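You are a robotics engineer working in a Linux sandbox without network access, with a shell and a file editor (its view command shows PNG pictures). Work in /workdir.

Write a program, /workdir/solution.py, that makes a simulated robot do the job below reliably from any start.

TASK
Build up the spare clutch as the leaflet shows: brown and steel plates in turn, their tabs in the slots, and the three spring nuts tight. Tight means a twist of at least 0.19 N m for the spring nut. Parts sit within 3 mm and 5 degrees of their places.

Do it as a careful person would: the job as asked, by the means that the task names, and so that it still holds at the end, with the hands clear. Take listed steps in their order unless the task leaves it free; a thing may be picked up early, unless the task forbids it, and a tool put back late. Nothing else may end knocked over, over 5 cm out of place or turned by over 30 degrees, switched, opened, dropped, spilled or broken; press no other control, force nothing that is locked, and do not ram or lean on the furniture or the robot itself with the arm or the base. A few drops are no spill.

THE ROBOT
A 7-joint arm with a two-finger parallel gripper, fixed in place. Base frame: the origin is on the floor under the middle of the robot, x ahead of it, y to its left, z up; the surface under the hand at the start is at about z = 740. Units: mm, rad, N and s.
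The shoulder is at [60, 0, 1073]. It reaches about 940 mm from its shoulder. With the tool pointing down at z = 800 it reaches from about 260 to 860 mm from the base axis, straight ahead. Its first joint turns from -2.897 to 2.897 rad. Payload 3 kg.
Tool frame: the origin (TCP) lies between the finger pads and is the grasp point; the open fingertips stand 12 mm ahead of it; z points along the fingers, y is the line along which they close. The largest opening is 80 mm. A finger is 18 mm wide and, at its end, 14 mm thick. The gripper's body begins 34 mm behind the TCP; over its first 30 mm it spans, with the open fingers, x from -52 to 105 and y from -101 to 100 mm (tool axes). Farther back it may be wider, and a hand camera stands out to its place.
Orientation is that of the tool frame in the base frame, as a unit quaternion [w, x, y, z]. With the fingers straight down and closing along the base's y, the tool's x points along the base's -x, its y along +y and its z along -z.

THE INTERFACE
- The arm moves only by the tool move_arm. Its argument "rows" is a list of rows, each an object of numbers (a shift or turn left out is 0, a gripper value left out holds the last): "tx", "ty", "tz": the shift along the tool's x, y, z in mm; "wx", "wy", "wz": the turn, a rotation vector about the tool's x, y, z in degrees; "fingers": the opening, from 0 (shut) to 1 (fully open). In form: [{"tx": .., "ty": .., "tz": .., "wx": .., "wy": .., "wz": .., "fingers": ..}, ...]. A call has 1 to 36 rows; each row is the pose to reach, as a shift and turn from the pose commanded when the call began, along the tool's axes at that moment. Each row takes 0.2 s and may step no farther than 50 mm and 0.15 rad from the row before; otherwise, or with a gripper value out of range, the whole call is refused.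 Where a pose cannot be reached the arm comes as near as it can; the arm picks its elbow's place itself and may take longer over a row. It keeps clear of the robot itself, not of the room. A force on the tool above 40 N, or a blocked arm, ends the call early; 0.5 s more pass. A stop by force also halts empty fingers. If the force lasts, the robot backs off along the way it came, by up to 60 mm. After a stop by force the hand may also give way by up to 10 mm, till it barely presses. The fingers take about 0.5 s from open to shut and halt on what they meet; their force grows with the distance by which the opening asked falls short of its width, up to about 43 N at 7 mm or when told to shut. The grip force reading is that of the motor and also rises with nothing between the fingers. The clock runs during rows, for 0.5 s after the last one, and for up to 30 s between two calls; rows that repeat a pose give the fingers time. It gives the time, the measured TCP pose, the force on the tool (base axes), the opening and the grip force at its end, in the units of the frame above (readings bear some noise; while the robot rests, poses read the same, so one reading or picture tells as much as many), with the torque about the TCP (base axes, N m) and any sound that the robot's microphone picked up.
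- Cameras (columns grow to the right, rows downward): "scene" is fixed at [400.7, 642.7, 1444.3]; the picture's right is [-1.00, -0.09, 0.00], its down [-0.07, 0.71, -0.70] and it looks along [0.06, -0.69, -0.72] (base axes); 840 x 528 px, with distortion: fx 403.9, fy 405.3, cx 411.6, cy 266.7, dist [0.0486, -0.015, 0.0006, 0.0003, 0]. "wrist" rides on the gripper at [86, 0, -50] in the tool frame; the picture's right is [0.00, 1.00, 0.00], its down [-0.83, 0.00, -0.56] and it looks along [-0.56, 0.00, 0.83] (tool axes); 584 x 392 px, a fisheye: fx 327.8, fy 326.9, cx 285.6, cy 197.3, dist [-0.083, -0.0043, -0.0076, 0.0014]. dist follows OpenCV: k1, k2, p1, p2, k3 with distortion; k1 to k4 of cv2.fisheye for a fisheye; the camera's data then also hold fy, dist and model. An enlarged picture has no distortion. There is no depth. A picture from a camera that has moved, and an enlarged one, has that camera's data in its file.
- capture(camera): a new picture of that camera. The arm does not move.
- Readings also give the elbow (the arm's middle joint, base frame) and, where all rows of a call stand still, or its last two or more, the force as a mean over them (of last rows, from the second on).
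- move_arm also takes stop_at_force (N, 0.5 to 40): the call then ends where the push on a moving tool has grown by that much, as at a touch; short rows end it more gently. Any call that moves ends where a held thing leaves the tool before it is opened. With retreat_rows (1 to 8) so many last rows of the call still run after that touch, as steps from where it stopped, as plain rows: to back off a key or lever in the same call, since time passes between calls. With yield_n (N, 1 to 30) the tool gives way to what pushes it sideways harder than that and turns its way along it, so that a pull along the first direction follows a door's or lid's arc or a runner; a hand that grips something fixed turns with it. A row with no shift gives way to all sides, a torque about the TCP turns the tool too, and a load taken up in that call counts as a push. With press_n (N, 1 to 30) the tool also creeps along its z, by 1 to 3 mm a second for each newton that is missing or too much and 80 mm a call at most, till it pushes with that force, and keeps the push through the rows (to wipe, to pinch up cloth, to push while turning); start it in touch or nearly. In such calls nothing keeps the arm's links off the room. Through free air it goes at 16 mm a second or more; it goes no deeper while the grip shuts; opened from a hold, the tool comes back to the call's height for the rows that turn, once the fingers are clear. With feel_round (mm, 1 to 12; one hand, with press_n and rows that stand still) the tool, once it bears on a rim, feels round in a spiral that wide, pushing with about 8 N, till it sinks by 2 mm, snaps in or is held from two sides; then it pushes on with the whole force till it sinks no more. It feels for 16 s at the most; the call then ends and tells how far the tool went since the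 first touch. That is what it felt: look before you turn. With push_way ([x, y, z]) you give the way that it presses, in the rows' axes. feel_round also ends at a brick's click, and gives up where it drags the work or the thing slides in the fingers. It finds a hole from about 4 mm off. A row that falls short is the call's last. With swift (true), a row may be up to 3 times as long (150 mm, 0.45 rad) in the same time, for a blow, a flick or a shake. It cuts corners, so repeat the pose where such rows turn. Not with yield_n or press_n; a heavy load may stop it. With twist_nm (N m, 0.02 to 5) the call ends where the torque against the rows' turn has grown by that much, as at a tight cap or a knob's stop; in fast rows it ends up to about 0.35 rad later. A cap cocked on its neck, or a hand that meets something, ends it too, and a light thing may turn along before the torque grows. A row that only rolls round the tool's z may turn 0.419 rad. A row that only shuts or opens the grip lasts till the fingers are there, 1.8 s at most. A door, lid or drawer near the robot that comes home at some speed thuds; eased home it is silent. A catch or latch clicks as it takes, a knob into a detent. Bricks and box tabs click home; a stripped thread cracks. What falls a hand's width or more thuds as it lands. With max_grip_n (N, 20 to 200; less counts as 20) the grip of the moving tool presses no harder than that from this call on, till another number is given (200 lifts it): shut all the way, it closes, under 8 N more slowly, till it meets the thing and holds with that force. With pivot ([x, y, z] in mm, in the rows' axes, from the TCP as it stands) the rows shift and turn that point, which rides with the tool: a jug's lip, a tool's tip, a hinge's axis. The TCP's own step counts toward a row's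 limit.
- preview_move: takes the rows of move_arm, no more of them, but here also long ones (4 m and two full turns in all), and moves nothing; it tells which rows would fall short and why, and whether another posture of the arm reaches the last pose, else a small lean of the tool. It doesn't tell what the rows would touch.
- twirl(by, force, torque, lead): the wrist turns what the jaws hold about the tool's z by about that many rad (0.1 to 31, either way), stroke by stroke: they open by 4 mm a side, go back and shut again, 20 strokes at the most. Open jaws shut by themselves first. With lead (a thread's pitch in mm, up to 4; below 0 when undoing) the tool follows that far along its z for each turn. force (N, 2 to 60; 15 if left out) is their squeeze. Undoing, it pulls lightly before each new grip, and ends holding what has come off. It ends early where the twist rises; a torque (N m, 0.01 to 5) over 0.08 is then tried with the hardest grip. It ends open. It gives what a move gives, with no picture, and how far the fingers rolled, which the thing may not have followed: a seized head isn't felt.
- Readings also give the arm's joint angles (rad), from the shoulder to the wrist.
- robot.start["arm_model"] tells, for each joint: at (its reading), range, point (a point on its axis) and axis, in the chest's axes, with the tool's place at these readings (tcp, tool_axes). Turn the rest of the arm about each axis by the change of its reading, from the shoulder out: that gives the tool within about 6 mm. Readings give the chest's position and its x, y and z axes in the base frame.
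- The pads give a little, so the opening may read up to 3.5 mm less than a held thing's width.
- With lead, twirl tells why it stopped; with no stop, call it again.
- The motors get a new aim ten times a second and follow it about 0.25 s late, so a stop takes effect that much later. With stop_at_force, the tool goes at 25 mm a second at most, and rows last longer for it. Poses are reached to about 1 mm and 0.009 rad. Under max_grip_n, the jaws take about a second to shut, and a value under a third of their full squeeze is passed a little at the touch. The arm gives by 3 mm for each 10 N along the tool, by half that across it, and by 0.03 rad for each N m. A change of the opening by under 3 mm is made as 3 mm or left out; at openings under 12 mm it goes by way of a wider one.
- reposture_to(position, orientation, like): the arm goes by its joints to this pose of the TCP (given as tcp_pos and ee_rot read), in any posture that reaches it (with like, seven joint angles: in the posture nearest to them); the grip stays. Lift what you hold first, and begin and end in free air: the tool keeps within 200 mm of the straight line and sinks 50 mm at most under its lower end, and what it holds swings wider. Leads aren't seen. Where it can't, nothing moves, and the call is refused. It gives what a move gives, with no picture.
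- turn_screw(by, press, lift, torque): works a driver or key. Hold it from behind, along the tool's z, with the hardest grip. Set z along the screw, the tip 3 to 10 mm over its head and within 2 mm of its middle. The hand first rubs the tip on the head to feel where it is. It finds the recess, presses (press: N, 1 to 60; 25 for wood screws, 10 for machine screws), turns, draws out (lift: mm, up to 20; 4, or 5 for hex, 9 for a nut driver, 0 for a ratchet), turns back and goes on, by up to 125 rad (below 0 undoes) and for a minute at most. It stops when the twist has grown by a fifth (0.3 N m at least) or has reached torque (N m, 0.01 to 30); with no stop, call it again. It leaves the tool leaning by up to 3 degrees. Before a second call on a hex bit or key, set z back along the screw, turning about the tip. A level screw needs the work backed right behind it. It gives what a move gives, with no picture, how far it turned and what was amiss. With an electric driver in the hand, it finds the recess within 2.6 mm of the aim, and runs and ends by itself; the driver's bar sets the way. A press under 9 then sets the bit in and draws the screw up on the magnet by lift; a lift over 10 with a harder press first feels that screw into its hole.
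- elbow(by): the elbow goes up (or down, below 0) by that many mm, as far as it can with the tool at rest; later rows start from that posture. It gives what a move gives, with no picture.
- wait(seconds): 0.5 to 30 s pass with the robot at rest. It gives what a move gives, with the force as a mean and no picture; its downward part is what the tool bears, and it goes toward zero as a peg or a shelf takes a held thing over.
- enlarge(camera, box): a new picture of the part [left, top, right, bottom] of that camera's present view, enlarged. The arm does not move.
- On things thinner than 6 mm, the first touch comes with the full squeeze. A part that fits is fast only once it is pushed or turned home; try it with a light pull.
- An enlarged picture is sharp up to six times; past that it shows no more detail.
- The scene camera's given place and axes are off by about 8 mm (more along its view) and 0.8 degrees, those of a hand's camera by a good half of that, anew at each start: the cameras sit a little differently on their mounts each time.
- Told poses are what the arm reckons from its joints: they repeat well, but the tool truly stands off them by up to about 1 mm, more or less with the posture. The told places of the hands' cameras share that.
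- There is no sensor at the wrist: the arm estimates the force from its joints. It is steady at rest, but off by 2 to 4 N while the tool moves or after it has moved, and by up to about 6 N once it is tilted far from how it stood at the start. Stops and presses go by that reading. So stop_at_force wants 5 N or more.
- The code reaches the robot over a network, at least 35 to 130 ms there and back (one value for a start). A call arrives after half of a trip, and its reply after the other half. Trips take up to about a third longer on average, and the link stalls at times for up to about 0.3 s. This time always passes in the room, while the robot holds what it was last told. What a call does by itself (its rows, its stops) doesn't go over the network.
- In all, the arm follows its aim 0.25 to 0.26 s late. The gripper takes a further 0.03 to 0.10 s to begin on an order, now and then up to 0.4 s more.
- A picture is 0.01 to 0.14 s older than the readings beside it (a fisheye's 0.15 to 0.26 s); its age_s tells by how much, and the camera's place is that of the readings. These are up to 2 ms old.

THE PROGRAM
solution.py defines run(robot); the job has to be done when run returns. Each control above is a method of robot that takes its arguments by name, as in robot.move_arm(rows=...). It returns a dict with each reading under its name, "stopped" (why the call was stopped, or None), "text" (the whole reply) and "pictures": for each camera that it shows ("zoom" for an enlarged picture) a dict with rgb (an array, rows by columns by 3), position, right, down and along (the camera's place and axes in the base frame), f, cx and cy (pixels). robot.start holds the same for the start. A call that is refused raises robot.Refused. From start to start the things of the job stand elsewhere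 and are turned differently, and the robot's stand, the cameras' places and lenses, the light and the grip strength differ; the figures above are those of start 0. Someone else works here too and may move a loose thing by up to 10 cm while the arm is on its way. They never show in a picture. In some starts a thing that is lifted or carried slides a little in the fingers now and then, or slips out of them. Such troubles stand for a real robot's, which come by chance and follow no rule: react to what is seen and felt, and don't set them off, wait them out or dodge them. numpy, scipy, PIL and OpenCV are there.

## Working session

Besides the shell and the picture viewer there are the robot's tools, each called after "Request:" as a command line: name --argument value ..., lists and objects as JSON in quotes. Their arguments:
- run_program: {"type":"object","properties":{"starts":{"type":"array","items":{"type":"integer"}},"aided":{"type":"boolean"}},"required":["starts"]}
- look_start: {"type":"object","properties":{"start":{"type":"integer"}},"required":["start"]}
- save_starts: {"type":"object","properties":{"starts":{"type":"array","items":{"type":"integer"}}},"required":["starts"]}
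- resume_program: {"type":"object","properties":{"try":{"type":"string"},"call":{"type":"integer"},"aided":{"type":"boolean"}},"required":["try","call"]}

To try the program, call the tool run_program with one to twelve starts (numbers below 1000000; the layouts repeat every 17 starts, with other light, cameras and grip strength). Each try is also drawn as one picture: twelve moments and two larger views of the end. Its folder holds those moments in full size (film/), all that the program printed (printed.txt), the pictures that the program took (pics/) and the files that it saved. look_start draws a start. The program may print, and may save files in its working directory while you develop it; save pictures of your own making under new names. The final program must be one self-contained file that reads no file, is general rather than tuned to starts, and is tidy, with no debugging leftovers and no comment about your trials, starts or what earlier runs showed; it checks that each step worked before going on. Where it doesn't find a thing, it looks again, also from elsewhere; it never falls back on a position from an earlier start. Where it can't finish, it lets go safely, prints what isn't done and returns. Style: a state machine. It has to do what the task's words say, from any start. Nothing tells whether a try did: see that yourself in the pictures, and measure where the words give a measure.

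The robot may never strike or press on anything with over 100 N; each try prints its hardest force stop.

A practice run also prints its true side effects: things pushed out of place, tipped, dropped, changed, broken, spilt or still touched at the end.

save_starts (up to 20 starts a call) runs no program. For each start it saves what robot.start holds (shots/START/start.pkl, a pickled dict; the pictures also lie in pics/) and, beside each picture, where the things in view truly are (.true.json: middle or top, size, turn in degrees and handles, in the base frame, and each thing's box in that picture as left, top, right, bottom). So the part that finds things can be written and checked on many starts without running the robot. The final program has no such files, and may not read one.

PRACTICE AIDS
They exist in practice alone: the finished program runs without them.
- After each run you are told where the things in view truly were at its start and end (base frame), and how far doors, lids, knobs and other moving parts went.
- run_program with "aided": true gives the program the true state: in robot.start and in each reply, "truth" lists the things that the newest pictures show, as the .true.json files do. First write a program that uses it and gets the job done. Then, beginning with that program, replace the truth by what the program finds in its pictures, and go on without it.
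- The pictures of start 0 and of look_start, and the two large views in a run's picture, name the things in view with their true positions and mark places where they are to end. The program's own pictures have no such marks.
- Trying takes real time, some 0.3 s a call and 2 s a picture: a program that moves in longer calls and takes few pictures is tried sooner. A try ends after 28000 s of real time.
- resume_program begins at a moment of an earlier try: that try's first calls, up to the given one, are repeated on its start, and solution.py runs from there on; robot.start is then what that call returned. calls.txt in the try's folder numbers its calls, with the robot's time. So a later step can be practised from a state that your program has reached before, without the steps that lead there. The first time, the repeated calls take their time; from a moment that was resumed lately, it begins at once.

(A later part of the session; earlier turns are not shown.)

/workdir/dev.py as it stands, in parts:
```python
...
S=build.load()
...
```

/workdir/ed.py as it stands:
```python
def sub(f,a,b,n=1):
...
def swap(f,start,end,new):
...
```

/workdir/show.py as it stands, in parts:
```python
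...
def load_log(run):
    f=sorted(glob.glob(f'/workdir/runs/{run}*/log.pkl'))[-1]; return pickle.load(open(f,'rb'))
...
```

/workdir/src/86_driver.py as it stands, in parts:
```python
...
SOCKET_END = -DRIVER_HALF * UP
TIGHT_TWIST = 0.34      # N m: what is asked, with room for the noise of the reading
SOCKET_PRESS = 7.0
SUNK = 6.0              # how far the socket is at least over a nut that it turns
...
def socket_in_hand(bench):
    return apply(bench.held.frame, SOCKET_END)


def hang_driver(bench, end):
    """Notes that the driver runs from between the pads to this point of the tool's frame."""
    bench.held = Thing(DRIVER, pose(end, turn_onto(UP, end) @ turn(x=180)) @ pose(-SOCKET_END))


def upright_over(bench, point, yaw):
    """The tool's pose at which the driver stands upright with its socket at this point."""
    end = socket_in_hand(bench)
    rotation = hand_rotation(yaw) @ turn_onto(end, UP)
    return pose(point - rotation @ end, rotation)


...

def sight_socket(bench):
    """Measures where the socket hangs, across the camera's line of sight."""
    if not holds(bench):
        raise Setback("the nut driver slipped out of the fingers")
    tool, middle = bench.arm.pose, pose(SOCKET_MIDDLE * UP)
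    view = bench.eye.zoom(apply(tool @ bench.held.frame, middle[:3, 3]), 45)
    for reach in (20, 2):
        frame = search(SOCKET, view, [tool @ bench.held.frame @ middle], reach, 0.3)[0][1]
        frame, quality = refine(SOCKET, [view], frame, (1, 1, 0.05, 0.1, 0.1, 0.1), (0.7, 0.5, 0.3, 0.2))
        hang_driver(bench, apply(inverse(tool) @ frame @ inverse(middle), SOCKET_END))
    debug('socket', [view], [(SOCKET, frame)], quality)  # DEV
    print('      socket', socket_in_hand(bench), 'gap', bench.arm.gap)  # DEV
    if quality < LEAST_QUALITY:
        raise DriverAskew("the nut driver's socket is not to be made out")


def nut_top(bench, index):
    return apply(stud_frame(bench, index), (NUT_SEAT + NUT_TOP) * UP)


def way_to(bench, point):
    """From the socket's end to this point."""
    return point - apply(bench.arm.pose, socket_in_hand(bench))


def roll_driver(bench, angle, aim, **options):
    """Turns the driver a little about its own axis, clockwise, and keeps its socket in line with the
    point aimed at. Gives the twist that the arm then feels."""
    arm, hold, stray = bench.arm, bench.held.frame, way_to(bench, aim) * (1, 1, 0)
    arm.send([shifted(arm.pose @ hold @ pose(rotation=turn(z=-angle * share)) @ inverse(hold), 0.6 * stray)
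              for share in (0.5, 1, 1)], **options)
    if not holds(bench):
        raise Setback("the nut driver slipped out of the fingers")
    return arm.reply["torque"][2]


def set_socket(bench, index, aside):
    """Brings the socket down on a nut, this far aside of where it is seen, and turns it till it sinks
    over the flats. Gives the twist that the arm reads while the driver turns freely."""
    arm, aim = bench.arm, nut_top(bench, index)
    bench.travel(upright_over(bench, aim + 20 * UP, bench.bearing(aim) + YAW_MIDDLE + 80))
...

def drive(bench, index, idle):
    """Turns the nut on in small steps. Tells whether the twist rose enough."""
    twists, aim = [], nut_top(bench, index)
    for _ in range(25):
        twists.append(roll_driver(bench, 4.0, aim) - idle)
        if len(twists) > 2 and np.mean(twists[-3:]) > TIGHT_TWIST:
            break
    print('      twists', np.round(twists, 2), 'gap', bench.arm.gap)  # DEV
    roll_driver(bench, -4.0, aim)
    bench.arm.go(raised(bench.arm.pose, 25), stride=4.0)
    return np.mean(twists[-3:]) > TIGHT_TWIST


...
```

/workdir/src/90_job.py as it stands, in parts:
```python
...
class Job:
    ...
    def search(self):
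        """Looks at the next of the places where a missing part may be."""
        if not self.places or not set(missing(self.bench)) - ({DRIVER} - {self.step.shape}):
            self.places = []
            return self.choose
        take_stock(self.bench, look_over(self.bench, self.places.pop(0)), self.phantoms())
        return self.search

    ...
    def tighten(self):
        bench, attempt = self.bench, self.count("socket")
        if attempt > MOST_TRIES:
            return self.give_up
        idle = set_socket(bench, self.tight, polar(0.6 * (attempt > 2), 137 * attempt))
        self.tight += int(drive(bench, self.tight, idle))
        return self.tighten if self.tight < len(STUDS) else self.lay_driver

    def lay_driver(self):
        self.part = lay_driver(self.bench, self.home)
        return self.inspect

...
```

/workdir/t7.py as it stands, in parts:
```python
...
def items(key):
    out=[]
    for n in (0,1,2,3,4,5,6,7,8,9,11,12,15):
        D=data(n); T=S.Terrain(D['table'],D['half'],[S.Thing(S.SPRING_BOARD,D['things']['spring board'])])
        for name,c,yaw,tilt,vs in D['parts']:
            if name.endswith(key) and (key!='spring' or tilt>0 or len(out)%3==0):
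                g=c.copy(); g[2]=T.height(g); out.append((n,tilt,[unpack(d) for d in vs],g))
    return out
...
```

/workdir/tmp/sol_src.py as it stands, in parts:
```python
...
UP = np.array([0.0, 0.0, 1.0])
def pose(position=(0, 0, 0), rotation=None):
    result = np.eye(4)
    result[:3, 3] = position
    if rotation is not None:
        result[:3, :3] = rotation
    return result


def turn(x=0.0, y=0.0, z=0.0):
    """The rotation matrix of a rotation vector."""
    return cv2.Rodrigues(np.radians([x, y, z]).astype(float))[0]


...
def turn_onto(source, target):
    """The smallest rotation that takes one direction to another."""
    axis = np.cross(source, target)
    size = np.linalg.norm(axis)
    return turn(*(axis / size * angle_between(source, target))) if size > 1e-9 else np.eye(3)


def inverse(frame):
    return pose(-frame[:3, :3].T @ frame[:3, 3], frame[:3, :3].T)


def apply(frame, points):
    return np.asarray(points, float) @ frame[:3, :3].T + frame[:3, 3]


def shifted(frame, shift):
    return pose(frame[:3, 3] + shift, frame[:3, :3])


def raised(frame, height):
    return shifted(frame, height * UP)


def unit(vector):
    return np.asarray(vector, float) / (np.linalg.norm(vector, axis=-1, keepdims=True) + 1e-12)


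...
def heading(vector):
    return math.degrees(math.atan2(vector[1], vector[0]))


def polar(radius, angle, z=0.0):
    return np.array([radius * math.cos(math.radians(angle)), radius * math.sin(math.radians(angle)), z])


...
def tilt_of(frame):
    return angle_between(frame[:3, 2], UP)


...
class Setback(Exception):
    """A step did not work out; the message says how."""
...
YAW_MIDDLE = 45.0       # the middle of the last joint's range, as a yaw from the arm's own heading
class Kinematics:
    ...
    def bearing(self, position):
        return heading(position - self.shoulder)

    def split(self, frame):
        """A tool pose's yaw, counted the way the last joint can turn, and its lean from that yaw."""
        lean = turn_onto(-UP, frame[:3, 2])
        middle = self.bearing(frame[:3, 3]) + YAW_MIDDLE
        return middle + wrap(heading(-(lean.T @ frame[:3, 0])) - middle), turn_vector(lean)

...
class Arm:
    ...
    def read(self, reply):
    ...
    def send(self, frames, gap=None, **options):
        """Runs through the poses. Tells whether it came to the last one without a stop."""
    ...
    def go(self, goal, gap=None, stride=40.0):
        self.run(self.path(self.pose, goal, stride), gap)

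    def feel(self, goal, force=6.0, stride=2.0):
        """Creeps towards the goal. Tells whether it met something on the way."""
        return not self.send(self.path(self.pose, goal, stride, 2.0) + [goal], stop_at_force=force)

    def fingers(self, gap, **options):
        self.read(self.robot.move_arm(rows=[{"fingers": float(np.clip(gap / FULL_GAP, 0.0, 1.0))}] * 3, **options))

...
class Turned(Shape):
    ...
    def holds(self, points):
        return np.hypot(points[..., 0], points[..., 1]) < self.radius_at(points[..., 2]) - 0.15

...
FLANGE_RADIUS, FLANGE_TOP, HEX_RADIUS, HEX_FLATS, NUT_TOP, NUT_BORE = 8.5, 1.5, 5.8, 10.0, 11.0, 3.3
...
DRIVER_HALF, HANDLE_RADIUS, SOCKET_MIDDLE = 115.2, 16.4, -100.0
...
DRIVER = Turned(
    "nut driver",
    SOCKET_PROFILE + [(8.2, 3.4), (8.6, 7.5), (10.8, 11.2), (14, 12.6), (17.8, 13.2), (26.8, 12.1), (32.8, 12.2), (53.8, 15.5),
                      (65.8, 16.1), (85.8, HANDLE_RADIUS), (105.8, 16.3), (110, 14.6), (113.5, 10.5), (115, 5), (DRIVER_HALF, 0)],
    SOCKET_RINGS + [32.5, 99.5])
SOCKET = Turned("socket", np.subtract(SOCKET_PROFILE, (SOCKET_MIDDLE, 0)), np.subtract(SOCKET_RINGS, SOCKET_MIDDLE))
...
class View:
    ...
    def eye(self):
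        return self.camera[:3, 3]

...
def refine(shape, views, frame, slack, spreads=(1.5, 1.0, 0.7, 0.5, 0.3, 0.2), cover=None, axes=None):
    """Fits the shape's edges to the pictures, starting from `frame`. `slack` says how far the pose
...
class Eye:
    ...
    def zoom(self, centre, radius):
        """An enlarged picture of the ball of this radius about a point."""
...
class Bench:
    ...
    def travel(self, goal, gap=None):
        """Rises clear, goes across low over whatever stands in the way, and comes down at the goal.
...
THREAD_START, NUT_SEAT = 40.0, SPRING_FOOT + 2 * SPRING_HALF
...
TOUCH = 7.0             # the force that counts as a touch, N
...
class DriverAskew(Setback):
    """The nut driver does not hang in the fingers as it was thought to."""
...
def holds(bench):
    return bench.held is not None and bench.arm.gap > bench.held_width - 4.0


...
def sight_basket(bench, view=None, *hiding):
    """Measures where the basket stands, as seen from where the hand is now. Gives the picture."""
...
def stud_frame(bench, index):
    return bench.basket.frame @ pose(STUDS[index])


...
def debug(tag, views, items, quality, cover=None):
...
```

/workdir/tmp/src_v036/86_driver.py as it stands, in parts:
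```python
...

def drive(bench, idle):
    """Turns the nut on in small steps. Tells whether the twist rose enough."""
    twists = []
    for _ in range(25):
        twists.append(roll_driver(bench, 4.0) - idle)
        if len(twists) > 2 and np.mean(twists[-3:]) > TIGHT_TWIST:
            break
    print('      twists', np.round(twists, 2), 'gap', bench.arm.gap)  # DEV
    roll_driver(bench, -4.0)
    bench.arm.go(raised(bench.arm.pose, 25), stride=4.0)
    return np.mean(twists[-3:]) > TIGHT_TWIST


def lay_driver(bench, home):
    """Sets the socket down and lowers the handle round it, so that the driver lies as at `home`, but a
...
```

```bash
cd /workdir; for s in 42 47 50 34 36; do echo == $s; awk '/right_driver/{f=1} f' runs/036_start$s/printed.txt | grep "basket basket\|twists" | cut -c1-150; done
```

```text
== 42
    #133 basket basket v170 q 0.77 [501.1 513.8 784.1] tilt 0.0 yaw 135.6 err [-0.9 -0.2  0.1] tilt 0 yaw -44.0
    #135 basket basket v172 q 0.81 [501.1 513.8 784.3] tilt 0.0 yaw 135.6 err [-0.9 -0.2  0.3] tilt 0 yaw -44.0
    #137 basket basket v174 q 0.80 [500.7 513.9 784.1] tilt 0.0 yaw 135.8 err [-1.3 -0.1  0.1] tilt 0 yaw -44.0
      twists [0.19 0.17 0.23 0.09 0.38 0.45 0.41] gap 31.8
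    #139 basket basket v176 q 0.82 [500.8 514.  784.1] tilt 0.0 yaw 135.7 err [-1.2 -0.   0.1] tilt 0 yaw -44.0
      twists [ 0.06 -0.03  0.18  0.2   0.22  0.24  0.34  0.36  0.46] gap 31.6
    #141 basket basket v178 q 0.81 [501.2 514.4 783.9] tilt 0.0 yaw 135.7 err [-0.8  0.4 -0.1] tilt 0 yaw -44.0
    #143 basket basket v180 q 0.80 [501.  514.3 783.8] tilt 0.0 yaw 135.8 err [-1.   0.3 -0.2] tilt 0 yaw -44.0
      twists [0.19 0.09 0.11 0.28 0.28 0.41 0.45] gap 31.6
== 47
    #138 basket basket v169 q 0.77 [499.5 567.8 784.1] tilt 0.1 yaw 151.7 err [-1.5  0.8  0.1] tilt 0 yaw -28.0
    #140 basket basket v171 q 0.78 [500.  567.4 784.1] tilt 0.1 yaw 151.7 err [-1.   0.4  0.1] tilt 0 yaw -28.0
      twists [ 0.2   0.08  0.08 -0.03  0.24  0.44  0.24  0.52] gap 32.0
    #142 basket basket v173 q 0.80 [500.1 567.5 784.1] tilt 0.1 yaw 151.8 err [-0.9  0.5  0.1] tilt 0 yaw -28.0
      twists [0.11 0.14 0.13 0.22 0.28 0.27 0.4  0.46] gap 32.0
    #144 basket basket v175 q 0.78 [499.5 567.1 784.2] tilt 0.0 yaw 151.7 err [-1.5  0.1  0.2] tilt 0 yaw -28.0
      twists [0.19 0.14 0.18 0.32 0.24 0.52] gap 31.6
== 50
    #119 basket basket v144 q 0.82 [607.1 386.4 783.9] tilt 0.1 yaw 127.9 err [-0.9 -0.6 -0.1] tilt 0 yaw -52.0
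    #121 basket basket v146 q 0.80 [607.3 386.1 784. ] tilt 0.0 yaw 127.8 err [-0.7 -0.9 -0. ] tilt 0 yaw -52.0
      twists [0.14 0.17 0.15 0.22 0.23 0.28 0.25 0.38 0.42] gap 31.6
    #123 basket basket v148 q 0.81 [607.2 386.1 783.9] tilt 0.1 yaw 127.8 err [-0.8 -0.9 -0.1] tilt 0 yaw -52.0
      twists [ 0.03 -0.03 -0.03  0.08  0.29  0.24  0.32  0.28  0.39  0.43] gap 31.6
    #125 basket basket v150 q 0.78 [607.5 385.7 784.2] tilt 0.1 yaw 127.7 err [-0.5 -1.3  0.2] tilt 0 yaw -52.0
      twists [0.05 0.05 0.19 0.25 0.33 0.22 0.25 0.36 0.43] gap 31.6
== 34
    #132 basket basket v160 q 0.79 [571.3 -10.5 783.9] tilt 0.1 yaw -0.1 err [-0.7  0.5 -0.1] tilt 0 yaw 180.0
    #134 basket basket v162 q 0.80 [571.7 -10.4 783.9] tilt 0.1 yaw -0.1 err [-0.3  0.6 -0.1] tilt 0 yaw 180.0
    #136 basket basket v164 q 0.82 [571.  -10.3 783.6] tilt 0.1 yaw -0.1 err [-1.   0.7 -0.4] tilt 0 yaw 180.0
    #138 basket basket v166 q 0.81 [571.  -10.7 784. ] tilt 0.1 yaw -0.0 err [-1.   0.3 -0. ] tilt 0 yaw 180.0
      twists [-0.    0.28  0.2   0.34  0.36  0.57] gap 31.6
    #140 basket basket v168 q 0.81 [571.1 -10.7 783.8] tilt 0.0 yaw -0.1 err [-0.9  0.3 -0.2] tilt 0 yaw 180.0
      twists [0.29 0.27 0.27 0.25 0.48 0.42] gap 31.6
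    #142 basket basket v170 q 0.79 [571.2 -10.4 783.9] tilt 0.1 yaw -0.0 err [-0.8  0.6 -0.1] tilt 0 yaw 180.0
    #144 basket basket v172 q 0.79 [570.9 -10.3 783.9] tilt 0.0 yaw -0.2 err [-1.1  0.7 -0.1] tilt 0 yaw 180.0
    #146 basket basket v174 q 0.80 [571.1 -10.5 783.9] tilt 0.0 yaw -0.1 err [-0.9  0.5 -0.1] tilt 0 yaw 180.0
      twists [-0.05 -0.1   0.23  0.21  0.47  0.17  0.28  0.44  0.29  0.51] gap 31.6
== 36
    #126 basket basket v156 q 0.75 [624.4 415.3 783.4] tilt 0.1 yaw 133.4 err [ 0.4  0.3 -0.6] tilt 0 yaw -47.0
    #128 basket basket v158 q 0.74 [624.6 415.3 783.3] tilt 0.1 yaw 133.3 err [ 0.6  0.3 -0.7] tilt 0 yaw -47.0
      twists [0.09 0.22 0.2  0.06 0.1  0.42 0.45 0.49] gap 31.6
    #130 basket basket v160 q 0.76 [624.5 415.1 783.6] tilt 0.1 yaw 133.4 err [ 0.5  0.1 -0.4] tilt 0 yaw -47.0
    #132 basket basket v162 q 0.76 [624.6 415.4 783.4] tilt 0.1 yaw 133.4 err [ 0.6  0.4 -0.6] tilt 0 yaw -47.0
      twists [0.09 0.08 0.09 0.18 0.2  0.41 0.3  0.45] gap 31.6
    #134 basket basket v164 q 0.75 [625.2 415.3 783.3] tilt 0.1 yaw 133.3 err [ 1.2  0.3 -0.7] tilt 0 yaw -47.0
      twists [0.06 0.35 0.11 0.28 0.12 0.25 0.42 0.38] gap 31.6
```

```bash
cd /workdir; cat > tmp/e1.py <<'E'
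from ed import *
f='86_driver.py'
swap(f,'def sight_socket(bench):','def drive(bench','''def sight_socket(bench):
    """Measures where the socket hangs, across the camera's line of sight."""
    if not holds(bench):
        raise Setback("the nut driver slipped out of the fingers")
    tool, middle = bench.arm.pose, pose(SOCKET_MIDDLE * UP)
    view = bench.eye.zoom(apply(tool @ bench.held.frame, middle[:3, 3]), 45)
    end = socket_in_hand(bench)
    for reach in (20, 2):
        frame = search(SOCKET, view, [tool @ bench.held.frame @ middle], reach, 0.3)[0][1]
        frame, quality = refine(SOCKET, [view], frame, (1, 1, 0.05, 0.1, 0.1, 0.1), (0.7, 0.5, 0.3, 0.2))
        hang_driver(bench, apply(inverse(tool) @ frame @ inverse(middle), SOCKET_END))
    debug('socket', [view], [(SOCKET, frame)], quality)  # DEV
    print('      socket', socket_in_hand(bench), 'gap', bench.arm.gap)  # DEV
    if quality < 0.55:
        hang_driver(bench, end)
        raise DriverAskew("the nut driver's socket is not to be made out")


def nut_top(bench, index):
    return apply(stud_frame(bench, index), (NUT_SEAT + NUT_TOP) * UP)


def way_to(bench, point):
    """From the socket's end to this point."""
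    return point - apply(bench.arm.pose, socket_in_hand(bench))


def roll_driver(bench, angle, **options):
    """Turns the driver a little about its own axis, clockwise. Gives the twist that the arm then feels."""
    arm, hold = bench.arm, bench.held.frame
    arm.send([arm.pose @ hold @ pose(rotation=turn(z=-angle * share)) @ inverse(hold) for share in (0.5, 1, 1)], **options)
    if not holds(bench):
        raise Setback("the nut driver slipped out of the fingers")
    return arm.reply["torque"][2]


def hover_socket(bench, index):
    """Brings the driver upright over a nut. Gives the twist that the arm reads while it turns freely there."""
    point = nut_top(bench, index) + 20 * UP
    for _ in range(3):
        bench.travel(upright_over(bench, point, bench.bearing(point) + YAW_MIDDLE + 80))
        sight_socket(bench)
        if tilt_of(bench.arm.pose @ bench.held.frame) < 1.0:
            sight_basket(bench)
            return np.mean([roll_driver(bench, 3.0) for _ in range(6)])
    raise DriverAskew("the nut driver does not stay still in the fingers")


def land_socket(bench, aim):
    """Brings the socket straight down till it touches the nut whose top is at this point."""
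    arm = bench.arm
    arm.go(raised(arm.pose, way_to(bench, aim)[2] + 6), stride=6.0)
    arm.go(shifted(arm.pose, way_to(bench, aim + 4 * UP)))
    if not arm.feel(raised(arm.pose, -18), TOUCH):
        raise DriverAskew("the socket missed the nut")
    early = -way_to(bench, aim)[2]
    print('      touch', way_to(bench, aim).round(2))  # DEV
    if early > 0.9:
        # The driver has slid down in the fingers.
        hang_driver(bench, socket_in_hand(bench) + early * unit(socket_in_hand(bench)))
        raise Setback("the socket touched too early")


def set_socket(bench, aim):
    """Turns the socket on the nut till it sinks over the flats. It wanders as it rubs, and is then set down anew."""
    turned = 0.0
    for _ in range(14):
        land_socket(bench, aim)
        depths = [way_to(bench, aim)[2]] * 2
        for _ in range(16):
            sinking = depths[-1] > min(depths[-2] + 1.0, SUNK)
            if not sinking and (turned > 125 or np.linalg.norm(way_to(bench, aim)[:2]) > 0.9):
                break
            roll_driver(bench, 0.0 if sinking else 5.0, press_n=SOCKET_PRESS)
            turned += 0.0 if sinking else 5.0
            depths.append(way_to(bench, aim)[2])
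            print('         ', turned, way_to(bench, aim).round(1))  # DEV
            if min(depths[-2:]) > SUNK:
                return
        if turned > 125:
            break
    raise Setback("the socket does not sink over the nut")


''')
swap(f,'def drive(bench','def lay_driver','''def drive(bench, idle):
    """Turns the nut on in small steps. Tells whether the twist rose enough."""
    twists = []
    for _ in range(25):
        twists.append(roll_driver(bench, 4.0) - idle)
        if len(twists) > 2 and np.mean(twists[-3:]) > TIGHT_TWIST:
            break
    print('      twists', np.round(twists, 2), 'idle %.2f' % idle, 'gap', bench.arm.gap)  # DEV
    roll_driver(bench, -4.0)
    bench.arm.go(raised(bench.arm.pose, 25), stride=4.0)
    return np.mean(twists[-3:]) > TIGHT_TWIST


''')
sub('90_job.py','''        idle = set_socket(bench, self.tight, polar(0.6 * (attempt > 2), 137 * attempt))
        self.tight += int(drive(bench, self.tight, idle))''','''        idle = hover_socket(bench, self.tight)
        set_socket(bench, nut_top(bench, self.tight) + polar(0.6 * (attempt > 2), 137 * attempt))
        self.tight += int(drive(bench, idle))''')
E
cat ed.py; python3 -c "exec(open('tmp/e1.py').read())"; grep -n "LEAST_QUALITY =" src/*.py; grep -h "socket socket" runs/03[6-9]*/printed.txt runs/04*/printed.txt | awk '{print $6}' | sort | uniq -c;  grep -H "hanging" runs/03[6-9]*/printed.txt runs/04*/printed.txt | cut -c6-170
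```

```text
def sub(f,a,b,n=1):
    p='/workdir/src/'+f.split('/')[-1]; s=open(p).read(); assert s.count(a)>=1,(f,a); assert n!=1 or s.count(a)==1,(f,a,s.count(a)); open(p,'w').write(s.replace(a,b))
def swap(f,start,end,new):
    p='/workdir/src/'+f.split('/')[-1]; s=open(p).read(); a=s.index(start); b=s.index(end,a+1) if end else len(s); open(p,'w').write(s[:a]+new+s[b:])
src/52_parts.py:13:LEAST_QUALITY = 0.42
      1 0.31
      1 0.33
      1 0.35
      1 0.39
      1 0.43
      1 0.44
      1 0.48
      2 0.49
      3 0.50
      1 0.51
      1 0.60
      1 0.61
      1 0.63
      1 0.67
      1 0.71
      2 0.72
      1 0.73
      5 0.74
      3 0.75
      1 0.76
      2 0.77
      3 0.78
      2 0.79
      3 0.80
      1 0.81
037_start49/printed.txt:    #1 hanging nut driver v1 q 0.88 [613.3 166.6 928. ] tilt 43.2 yaw -52.3 err [-1.7  1.6  4. ] tilt 47 yaw -52.0
037_start49/printed.txt:    #2 hanging nut driver v2 q 0.90 [665.7 176.8 893.7] tilt 0.1 yaw -43.6 err [ 1.7 -1.2  3.7] tilt 91 yaw 109.0
037_start49/printed.txt:    #3 hanging nut driver v3 q 0.67 [662.5 180.  874. ] tilt 2.7 yaw -43.8 err [-4.5  5.  -7. ] tilt 91 yaw 143.0
037_start49/printed.txt:    #7 hanging nut driver v7 q 0.71 [535.3 460.5 969.5] tilt 3.3 yaw 8.9 err [-5.7 -0.5 -7.5] tilt 91 yaw -172.0
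037_start49/printed.txt:    #9 hanging nut driver v9 q 0.71 [533.6 460.3 969. ] tilt 4.0 yaw 9.0 err [-6.4 -0.7 -7. ] tilt 92 yaw -178.0
037_start49/printed.txt:    #11 hanging nut driver v11 q 0.73 [534.6 459.6 969.9] tilt 3.5 yaw 9.0 err [-6.4 -0.4 -7.1] tilt 92 yaw 179.0
038_start35/printed.txt:    #1 hanging nut driver v1 q 0.86 [556.1 138.7 924.5] tilt 43.1 yaw -52.2 err [ 0.1 -0.3  0.5] tilt 46 yaw -52.0
038_start35/printed.txt:    #2 hanging nut driver v2 q 0.85 [474.5 337.5 885.4] tilt 1.7 yaw -21.2 err [-0.5  0.5  0.4] tilt 89 yaw -38.0
038_start35/printed.txt:    #3 hanging nut driver v3 q 0.72 [477.4 336.2 870.6] tilt 0.3 yaw -21.3 err [-3.6  1.2  0.6] tilt 88 yaw -34.0
041_start35/printed.txt:    #0 hanging nut driver v0 q 0.87 [556.1 138.7 924.7] tilt 43.1 yaw -52.1 err [ 0.1 -0.3  0.7] tilt 46 yaw -52.0
042_start35/printed.txt:    #0 hanging nut driver v0 q 0.87 [555.9 138.7 925.1] tilt 43.2 yaw -52.0 err [ 0.9 -0.3  1.1] tilt 46 yaw -52.0
042_start35/printed.txt:    #1 hanging nut driver v1 q 0.85 [667.7 231.9 893.8] tilt 0.6 yaw -39.1 err [-0.3 -0.1  0.8] tilt 89 yaw -44.0
042_start35/printed.txt:    #2 hanging nut driver v2 q 0.39 [662.9 236.2 879.8] tilt 4.9 yaw -39.6 err [-14.1  10.2  -0.2] tilt 85 yaw -30.0
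042_start35/printed.txt:    #4 hanging nut driver v4 q 0.43 [470.7 492.4 968.8] tilt 2.6 yaw -4.6 err [-12.3  -3.6  -1.2] tilt 85 yaw 3.0
```

```bash
cd /workdir; grep -H "socket socket" runs/03[6-9]*/printed.txt runs/04*/printed.txt | awk '$7<0.62' | cut -c6-150; cat > t26.py <<'E'
from show import *
import itertools, time
def frame_of(end): return S.pose(end, S.turn_onto(S.UP, end) @ S.turn(x=180)) @ S.pose(-S.SOCKET_END)
def hang(view,end,plan):
    def fit(o): return S.refine(S.DRIVER,[view],view.tool@frame_of(o),(0.3,0.3,0.3,0.1,0.1,0.1),(1.0,0.7))[1]
    for swings,leans,slides in plan:
        end=max((S.turn(x=l,y=s)@(end+d*S.unit(end)) for s,l,d in itertools.product(swings,leans,slides)),key=fit)
    return end,fit(end)
plans={'old':((range(-60,25,3),(0,),(0,5)),(range(-2,3),(-1.5,0,1.5),(-3,0,3))),
 'new':((range(-60,25,3),(-2,-1,0,1,2),(0,)),(np.arange(-3,3.1,0.75),(-0.5,0,0.5),(-4,0,4,8))),
 'new2':((range(-60,25,2),(-1.6,-0.8,0,0.8,1.6),(2,)),(range(-4,5),(-0.4,0,0.4),(-6,-3,0,3,6)))}
for run in ['037_start49','038_start35','042_start35']:
    L=load_log(run)
    for tag,nums,name,frame,q,pts in L['fits']:
        if tag!='hanging': continue
        v=view(L,nums[0]); end=S.apply(S.inverse(v.tool)@frame,S.SOCKET_END)
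        t=[t for t in L['views'][nums[0]]['truth'] if 'driver' in t['name']][0]
        sw=S.heading(end[[2,0]]); prior=np.linalg.norm(end)*(S.turn(y=45)@S.UP if sw>20 else S.UP)
        for k,p in plans.items():
            t0=time.time(); e,qq=hang(v,prior,p); mid=S.apply(v.tool@frame_of(e),sum(S.DRIVER.bounds)/2)
            print(run,nums,k,e.round(1),'q %.2f'%qq,'err',(mid-t['centre']).round(1),'%.1fs'%(time.time()-t0))
E
python3 t26.py
```

```text
036_start34/printed.txt:    #131 socket socket v159 q 0.60 [601.4  -0.7 864.7] tilt 0.3 yaw -34.9 
036_start36/printed.txt:    #125 socket socket v155 q 0.44 [634.1 422.1 863.9] tilt 0.3 yaw 2.6 
036_start42/printed.txt:    #132 socket socket v169 q 0.43 [512.8 533.6 865.2] tilt 0.5 yaw 16.1 
036_start47/printed.txt:    #137 socket socket v168 q 0.50 [496.1 579.2 863.1] tilt 0.2 yaw 18.1 
036_start49/printed.txt:    #137 socket socket v178 q 0.39 [551.8 467.2 863.8] tilt 0.1 yaw 11.8 
036_start49/printed.txt:    #141 socket socket v184 q 0.31 [479.4 474.1 863.9] tilt 0.3 yaw 11.9 
036_start49/printed.txt:    #144 socket socket v188 q 0.33 [551.3 466.6 864.6] tilt 0.3 yaw 12.1 
036_start50/printed.txt:    #118 socket socket v143 q 0.61 [601.8 396.7 865.2] tilt 0.4 yaw 1.8 
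037_start49/printed.txt:    #4 socket socket v4 q 0.51 [511.8 484.9 864.4] tilt 0.1 yaw 12.2 
037_start49/printed.txt:    #6 socket socket v6 q 0.49 [536.6 461.  864.4] tilt 1.0 yaw 9.0 
037_start49/printed.txt:    #8 socket socket v8 q 0.48 [539.  460.7 864.2] tilt 0.3 yaw 8.9 
037_start49/printed.txt:    #10 socket socket v10 q 0.49 [540.3 460.8 864.6] tilt 0.1 yaw 8.8 
037_start49/printed.txt:    #12 socket socket v12 q 0.50 [539.2 460.1 864. ] tilt 0.4 yaw 8.5 
037_start49/printed.txt:    #14 socket socket v14 q 0.50 [547.2 496.9 864. ] tilt 0.6 yaw 10.7 
042_start35/printed.txt:    #3 socket socket v3 q 0.35 [468.3 488.2 864.1] tilt 2.4 yaw -4.9 
037_start49 [1] old [139.5   0.  149.6] q 0.90 err [-2.1  1.4  3.9] 0.7s
037_start49 [1] new [138.8   0.  150.2] q 0.90 err [-2.2  1.7  3.7] 1.6s
037_start49 [1] new2 [141.4   0.  146.4] q 0.85 err [-1.8  1.1  5.7] 2.5s
037_start49 [2] old [136.9   0.  152. ] q 0.92 err [ 0.3 -0.4  3.7] 0.8s
037_start49 [2] new [138.8   0.  150.2] q 0.92 err [ 1.1 -1.2  3.7] 1.7s
037_start49 [2] new2 [135.5   0.  155.9] q 0.89 err [-0.9  0.8  1.7] 2.4s
037_start49 [3] old [-11.1   0.  212.1] q 0.67 err [-4.5  5.  -7. ] 0.7s
037_start49 [3] new [ -8.2  -1.8 208.3] q 0.70 err [-2.9  4.6 -3.1] 1.8s
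037_start49 [3] new2 [-11.2  -1.5 214.1] q 0.69 err [-4.1  5.6 -9. ] 2.5s
037_start49 [7] old [ 14.6   0.  208.9] q 0.57 err [ 7.1  0.8 -4.4] 0.7s
037_start49 [7] new [-10.9  -1.8 208.2] q 0.73 err [-4.4 -0.2 -3.6] 1.8s
037_start49 [7] new2 [-10.9  -2.9 208.1] q 0.72 err [-4.5  0.3 -3.6] 2.4s
037_start49 [9] old [ 18.3   0.  208.7] q 0.56 err [ 8.   0.8 -3.9] 0.7s
037_start49 [9] new [-10.9  -1.8 208.2] q 0.72 err [-5.  -0.4 -3.1] 1.7s
037_start49 [9] new2 [-10.9  -2.9 208.1] q 0.72 err [-5.1  0.1 -3.1] 2.0s
037_start49 [11] old [ 18.3   0.  208.7] q 0.55 err [ 8.   1.1 -3.9] 0.6s
037_start49 [11] new [-13.9  -1.9 212. ] q 0.73 err [-6.5 -0.3 -7.1] 1.5s
037_start49 [11] new2 [-10.9  -2.9 208.1] q 0.73 err [-5.2  0.3 -3.1] 2.3s
038_start35 [1] old [139.3   0.  149.4] q 0.86 err [-1.3  1.3  2.6] 0.7s
038_start35 [1] new [134.6   0.  157.6] q 0.79 err [-1.9  2.1 -2.3] 1.8s
038_start35 [1] new2 [135.3   1.  155.6] q 0.85 err [-2.3  1.8 -1. ] 2.6s
038_start35 [2] old [134.    0.  154.1] q 0.85 err [-0.6  0.5  3.4] 0.8s
038_start35 [2] new [128.3   1.4 162.7] q 0.82 err [-5.   1.5  0.7] 1.8s
038_start35 [2] new2 [129.8   1.  160.3] q 0.85 err [-3.8  1.2  1.6] 2.6s
038_start35 [3] old [  0.    0.  211.1] q 0.72 err [-3.7  1.2 -4.4] 0.8s
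038_start35 [3] new [  2.7   0.  206. ] q 0.73 err [-2.5  0.7  0.6] 1.9s
038_start35 [3] new2 [  0.    0.  211.1] q 0.72 err [-3.7  1.2 -4.4] 2.6s
042_start35 [0] old [139.3   0.  149.4] q 0.87 err [-0.6  1.3  3.2] 0.7s
042_start35 [0] new [134.6   0.  157.6] q 0.80 err [-1.1  2.1 -1.7] 1.8s
042_start35 [0] new2 [135.3   1.1 155.6] q 0.86 err [-1.6  1.8 -0.4] 2.5s
042_start35 [1] old [134.    0.  154.1] q 0.82 err [-1.6  0.9  3.8] 0.7s
042_start35 [1] new [132.5   0.  159.3] q 0.80 err [-3.3  2.2  0.9] 1.9s
042_start35 [1] new2 [135.3   0.  155.6] q 0.85 err [-1.7  0.9  1.8] 2.5s
042_start35 [2] old [-26.1   0.  212.8] q 0.38 err [-17.3  12.8  -7.8] 0.7s
042_start35 [2] new [ 11.   -3.7 210. ] q 0.71 err [-3.1  3.2 -4.4] 1.9s
042_start35 [2] new2 [ 11.1  -4.4 211. ] q 0.73 err [-2.9  3.5 -5.4] 2.5s
042_start35 [4] old [ 10.9  -5.5 208.2] q 0.68 err [-4.8  1.5 -3.1] 0.8s
042_start35 [4] new [ 11.   -3.7 210.2] q 0.75 err [-4.8  0.7 -5.1] 1.9s
042_start35 [4] new2 [ 10.9  -4.4 208.2] q 0.74 err [-4.9  1.  -3.1] 2.4s
```

```bash
cd /workdir; cat > t27.py <<'E'
from show import *
for run in sys.argv[1:]:
  for r in sorted(glob.glob('runs/%s*'%run)):
    L=load_log(r.split('/')[-1]); out=[]
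    for tag,nums,name,frame,q,pts in L['fits']:
        if tag!='socket': continue
        d=L['views'][nums[0]]; t=[t for t in (d['truth'] or []) if 'driver' in t['name']]
        if not t: continue
        t=t[0]; c=np.array(t['centre']); tcp=d['tool'][:3,3]; s=frame[:3,3]
        ax=S.unit(c-s); onaxis=s+ax*((tcp-s)[2]/ax[2])
        out.append('q%.2f t%s y%s off %s'%(q,t['tilt'],round(t['yaw']),S.apply(S.inverse(d['tool']),onaxis)[:2].round(1)))
    print(r[-11:],' | '.join(out))
E
python3 t27.py 036 037 042; python3 show.py 037_start49 3 500 4 6 14
```

```text
036_start34 q0.60 t85 y-16 off [10.4  0.7] | q0.72 t87 y-40 off [9.7 1. ] | q0.80 t88 y-49 off [9.4 1. ] | q0.77 t88 y-46 off [10.2 -0.3] | q0.73 t88 y-46 off [ 9.6 -0.4] | q0.74 t89 y-54 off [ 9.3 -0.2] | q0.79 t88 y-40 off [9.4 0.1] | q0.78 t88 y-43 off [9.5 0.4]
036_start35 
036_start36 q0.44 t79 y0 off [7.1 0.2] | q0.71 t87 y-5 off [ 5.5 -0.4] | q0.80 t87 y-8 off [ 6.3 -0.1] | q0.81 t87 y-15 off [5.2 0.5] | q0.76 t88 y-9 off [5.3 0.3]
036_start42 q0.43 t78 y24 off [12.3 -0.3] | q0.72 t88 y13 off [11.2  0.1] | q0.74 t88 y-1 off [12.  1.] | q0.74 t88 y-10 off [11.1  1.5] | q0.74 t89 y7 off [10.5  0.9] | q0.74 t88 y1 off [10.2  0.7]
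036_start43 
036_start47 q0.50 t83 y33 off [12.1  1.9] | q0.75 t88 y16 off [12.2  2. ] | q0.67 t89 y6 off [11.   1.1] | q0.78 t88 y-4 off [11.2  1.4]
036_start49 q0.39 t88 y-173 off [-80.4 -28.6] | q0.31 t90 y-171 off [ 7.9 -5.1] | q0.33 t89 y-171 off [-69.7 -27.3]
036_start50 q0.61 t84 y6 off [10.5  0.8] | q0.78 t87 y3 off [ 8.8 -0. ] | q0.80 t88 y-10 off [ 9.5 -0.9] | q0.75 t88 y-15 off [ 9.2 -1.7]
037_start49 q0.51 t88 y3 off [11.9  0.7] | q0.49 t89 y11 off [11.5  1.6] | q0.48 t88 y5 off [9.7 2.3] | q0.49 t88 y5 off [12.1  1. ] | q0.50 t89 y-3 off [10.8  2.1] | q0.50 t89 y-6 off [10.4  0.8] | q0.63 t89 y-12 off [11.5  1.2]
042_start35 q0.35 t80 y-2 off [36.7 -8.7] | q0.77 t84 y20 off [6.8 1.2] | q0.79 t89 y-5 off [ 6.9 -0.6] | q0.75 t89 y-23 off [8.  0.7]
```

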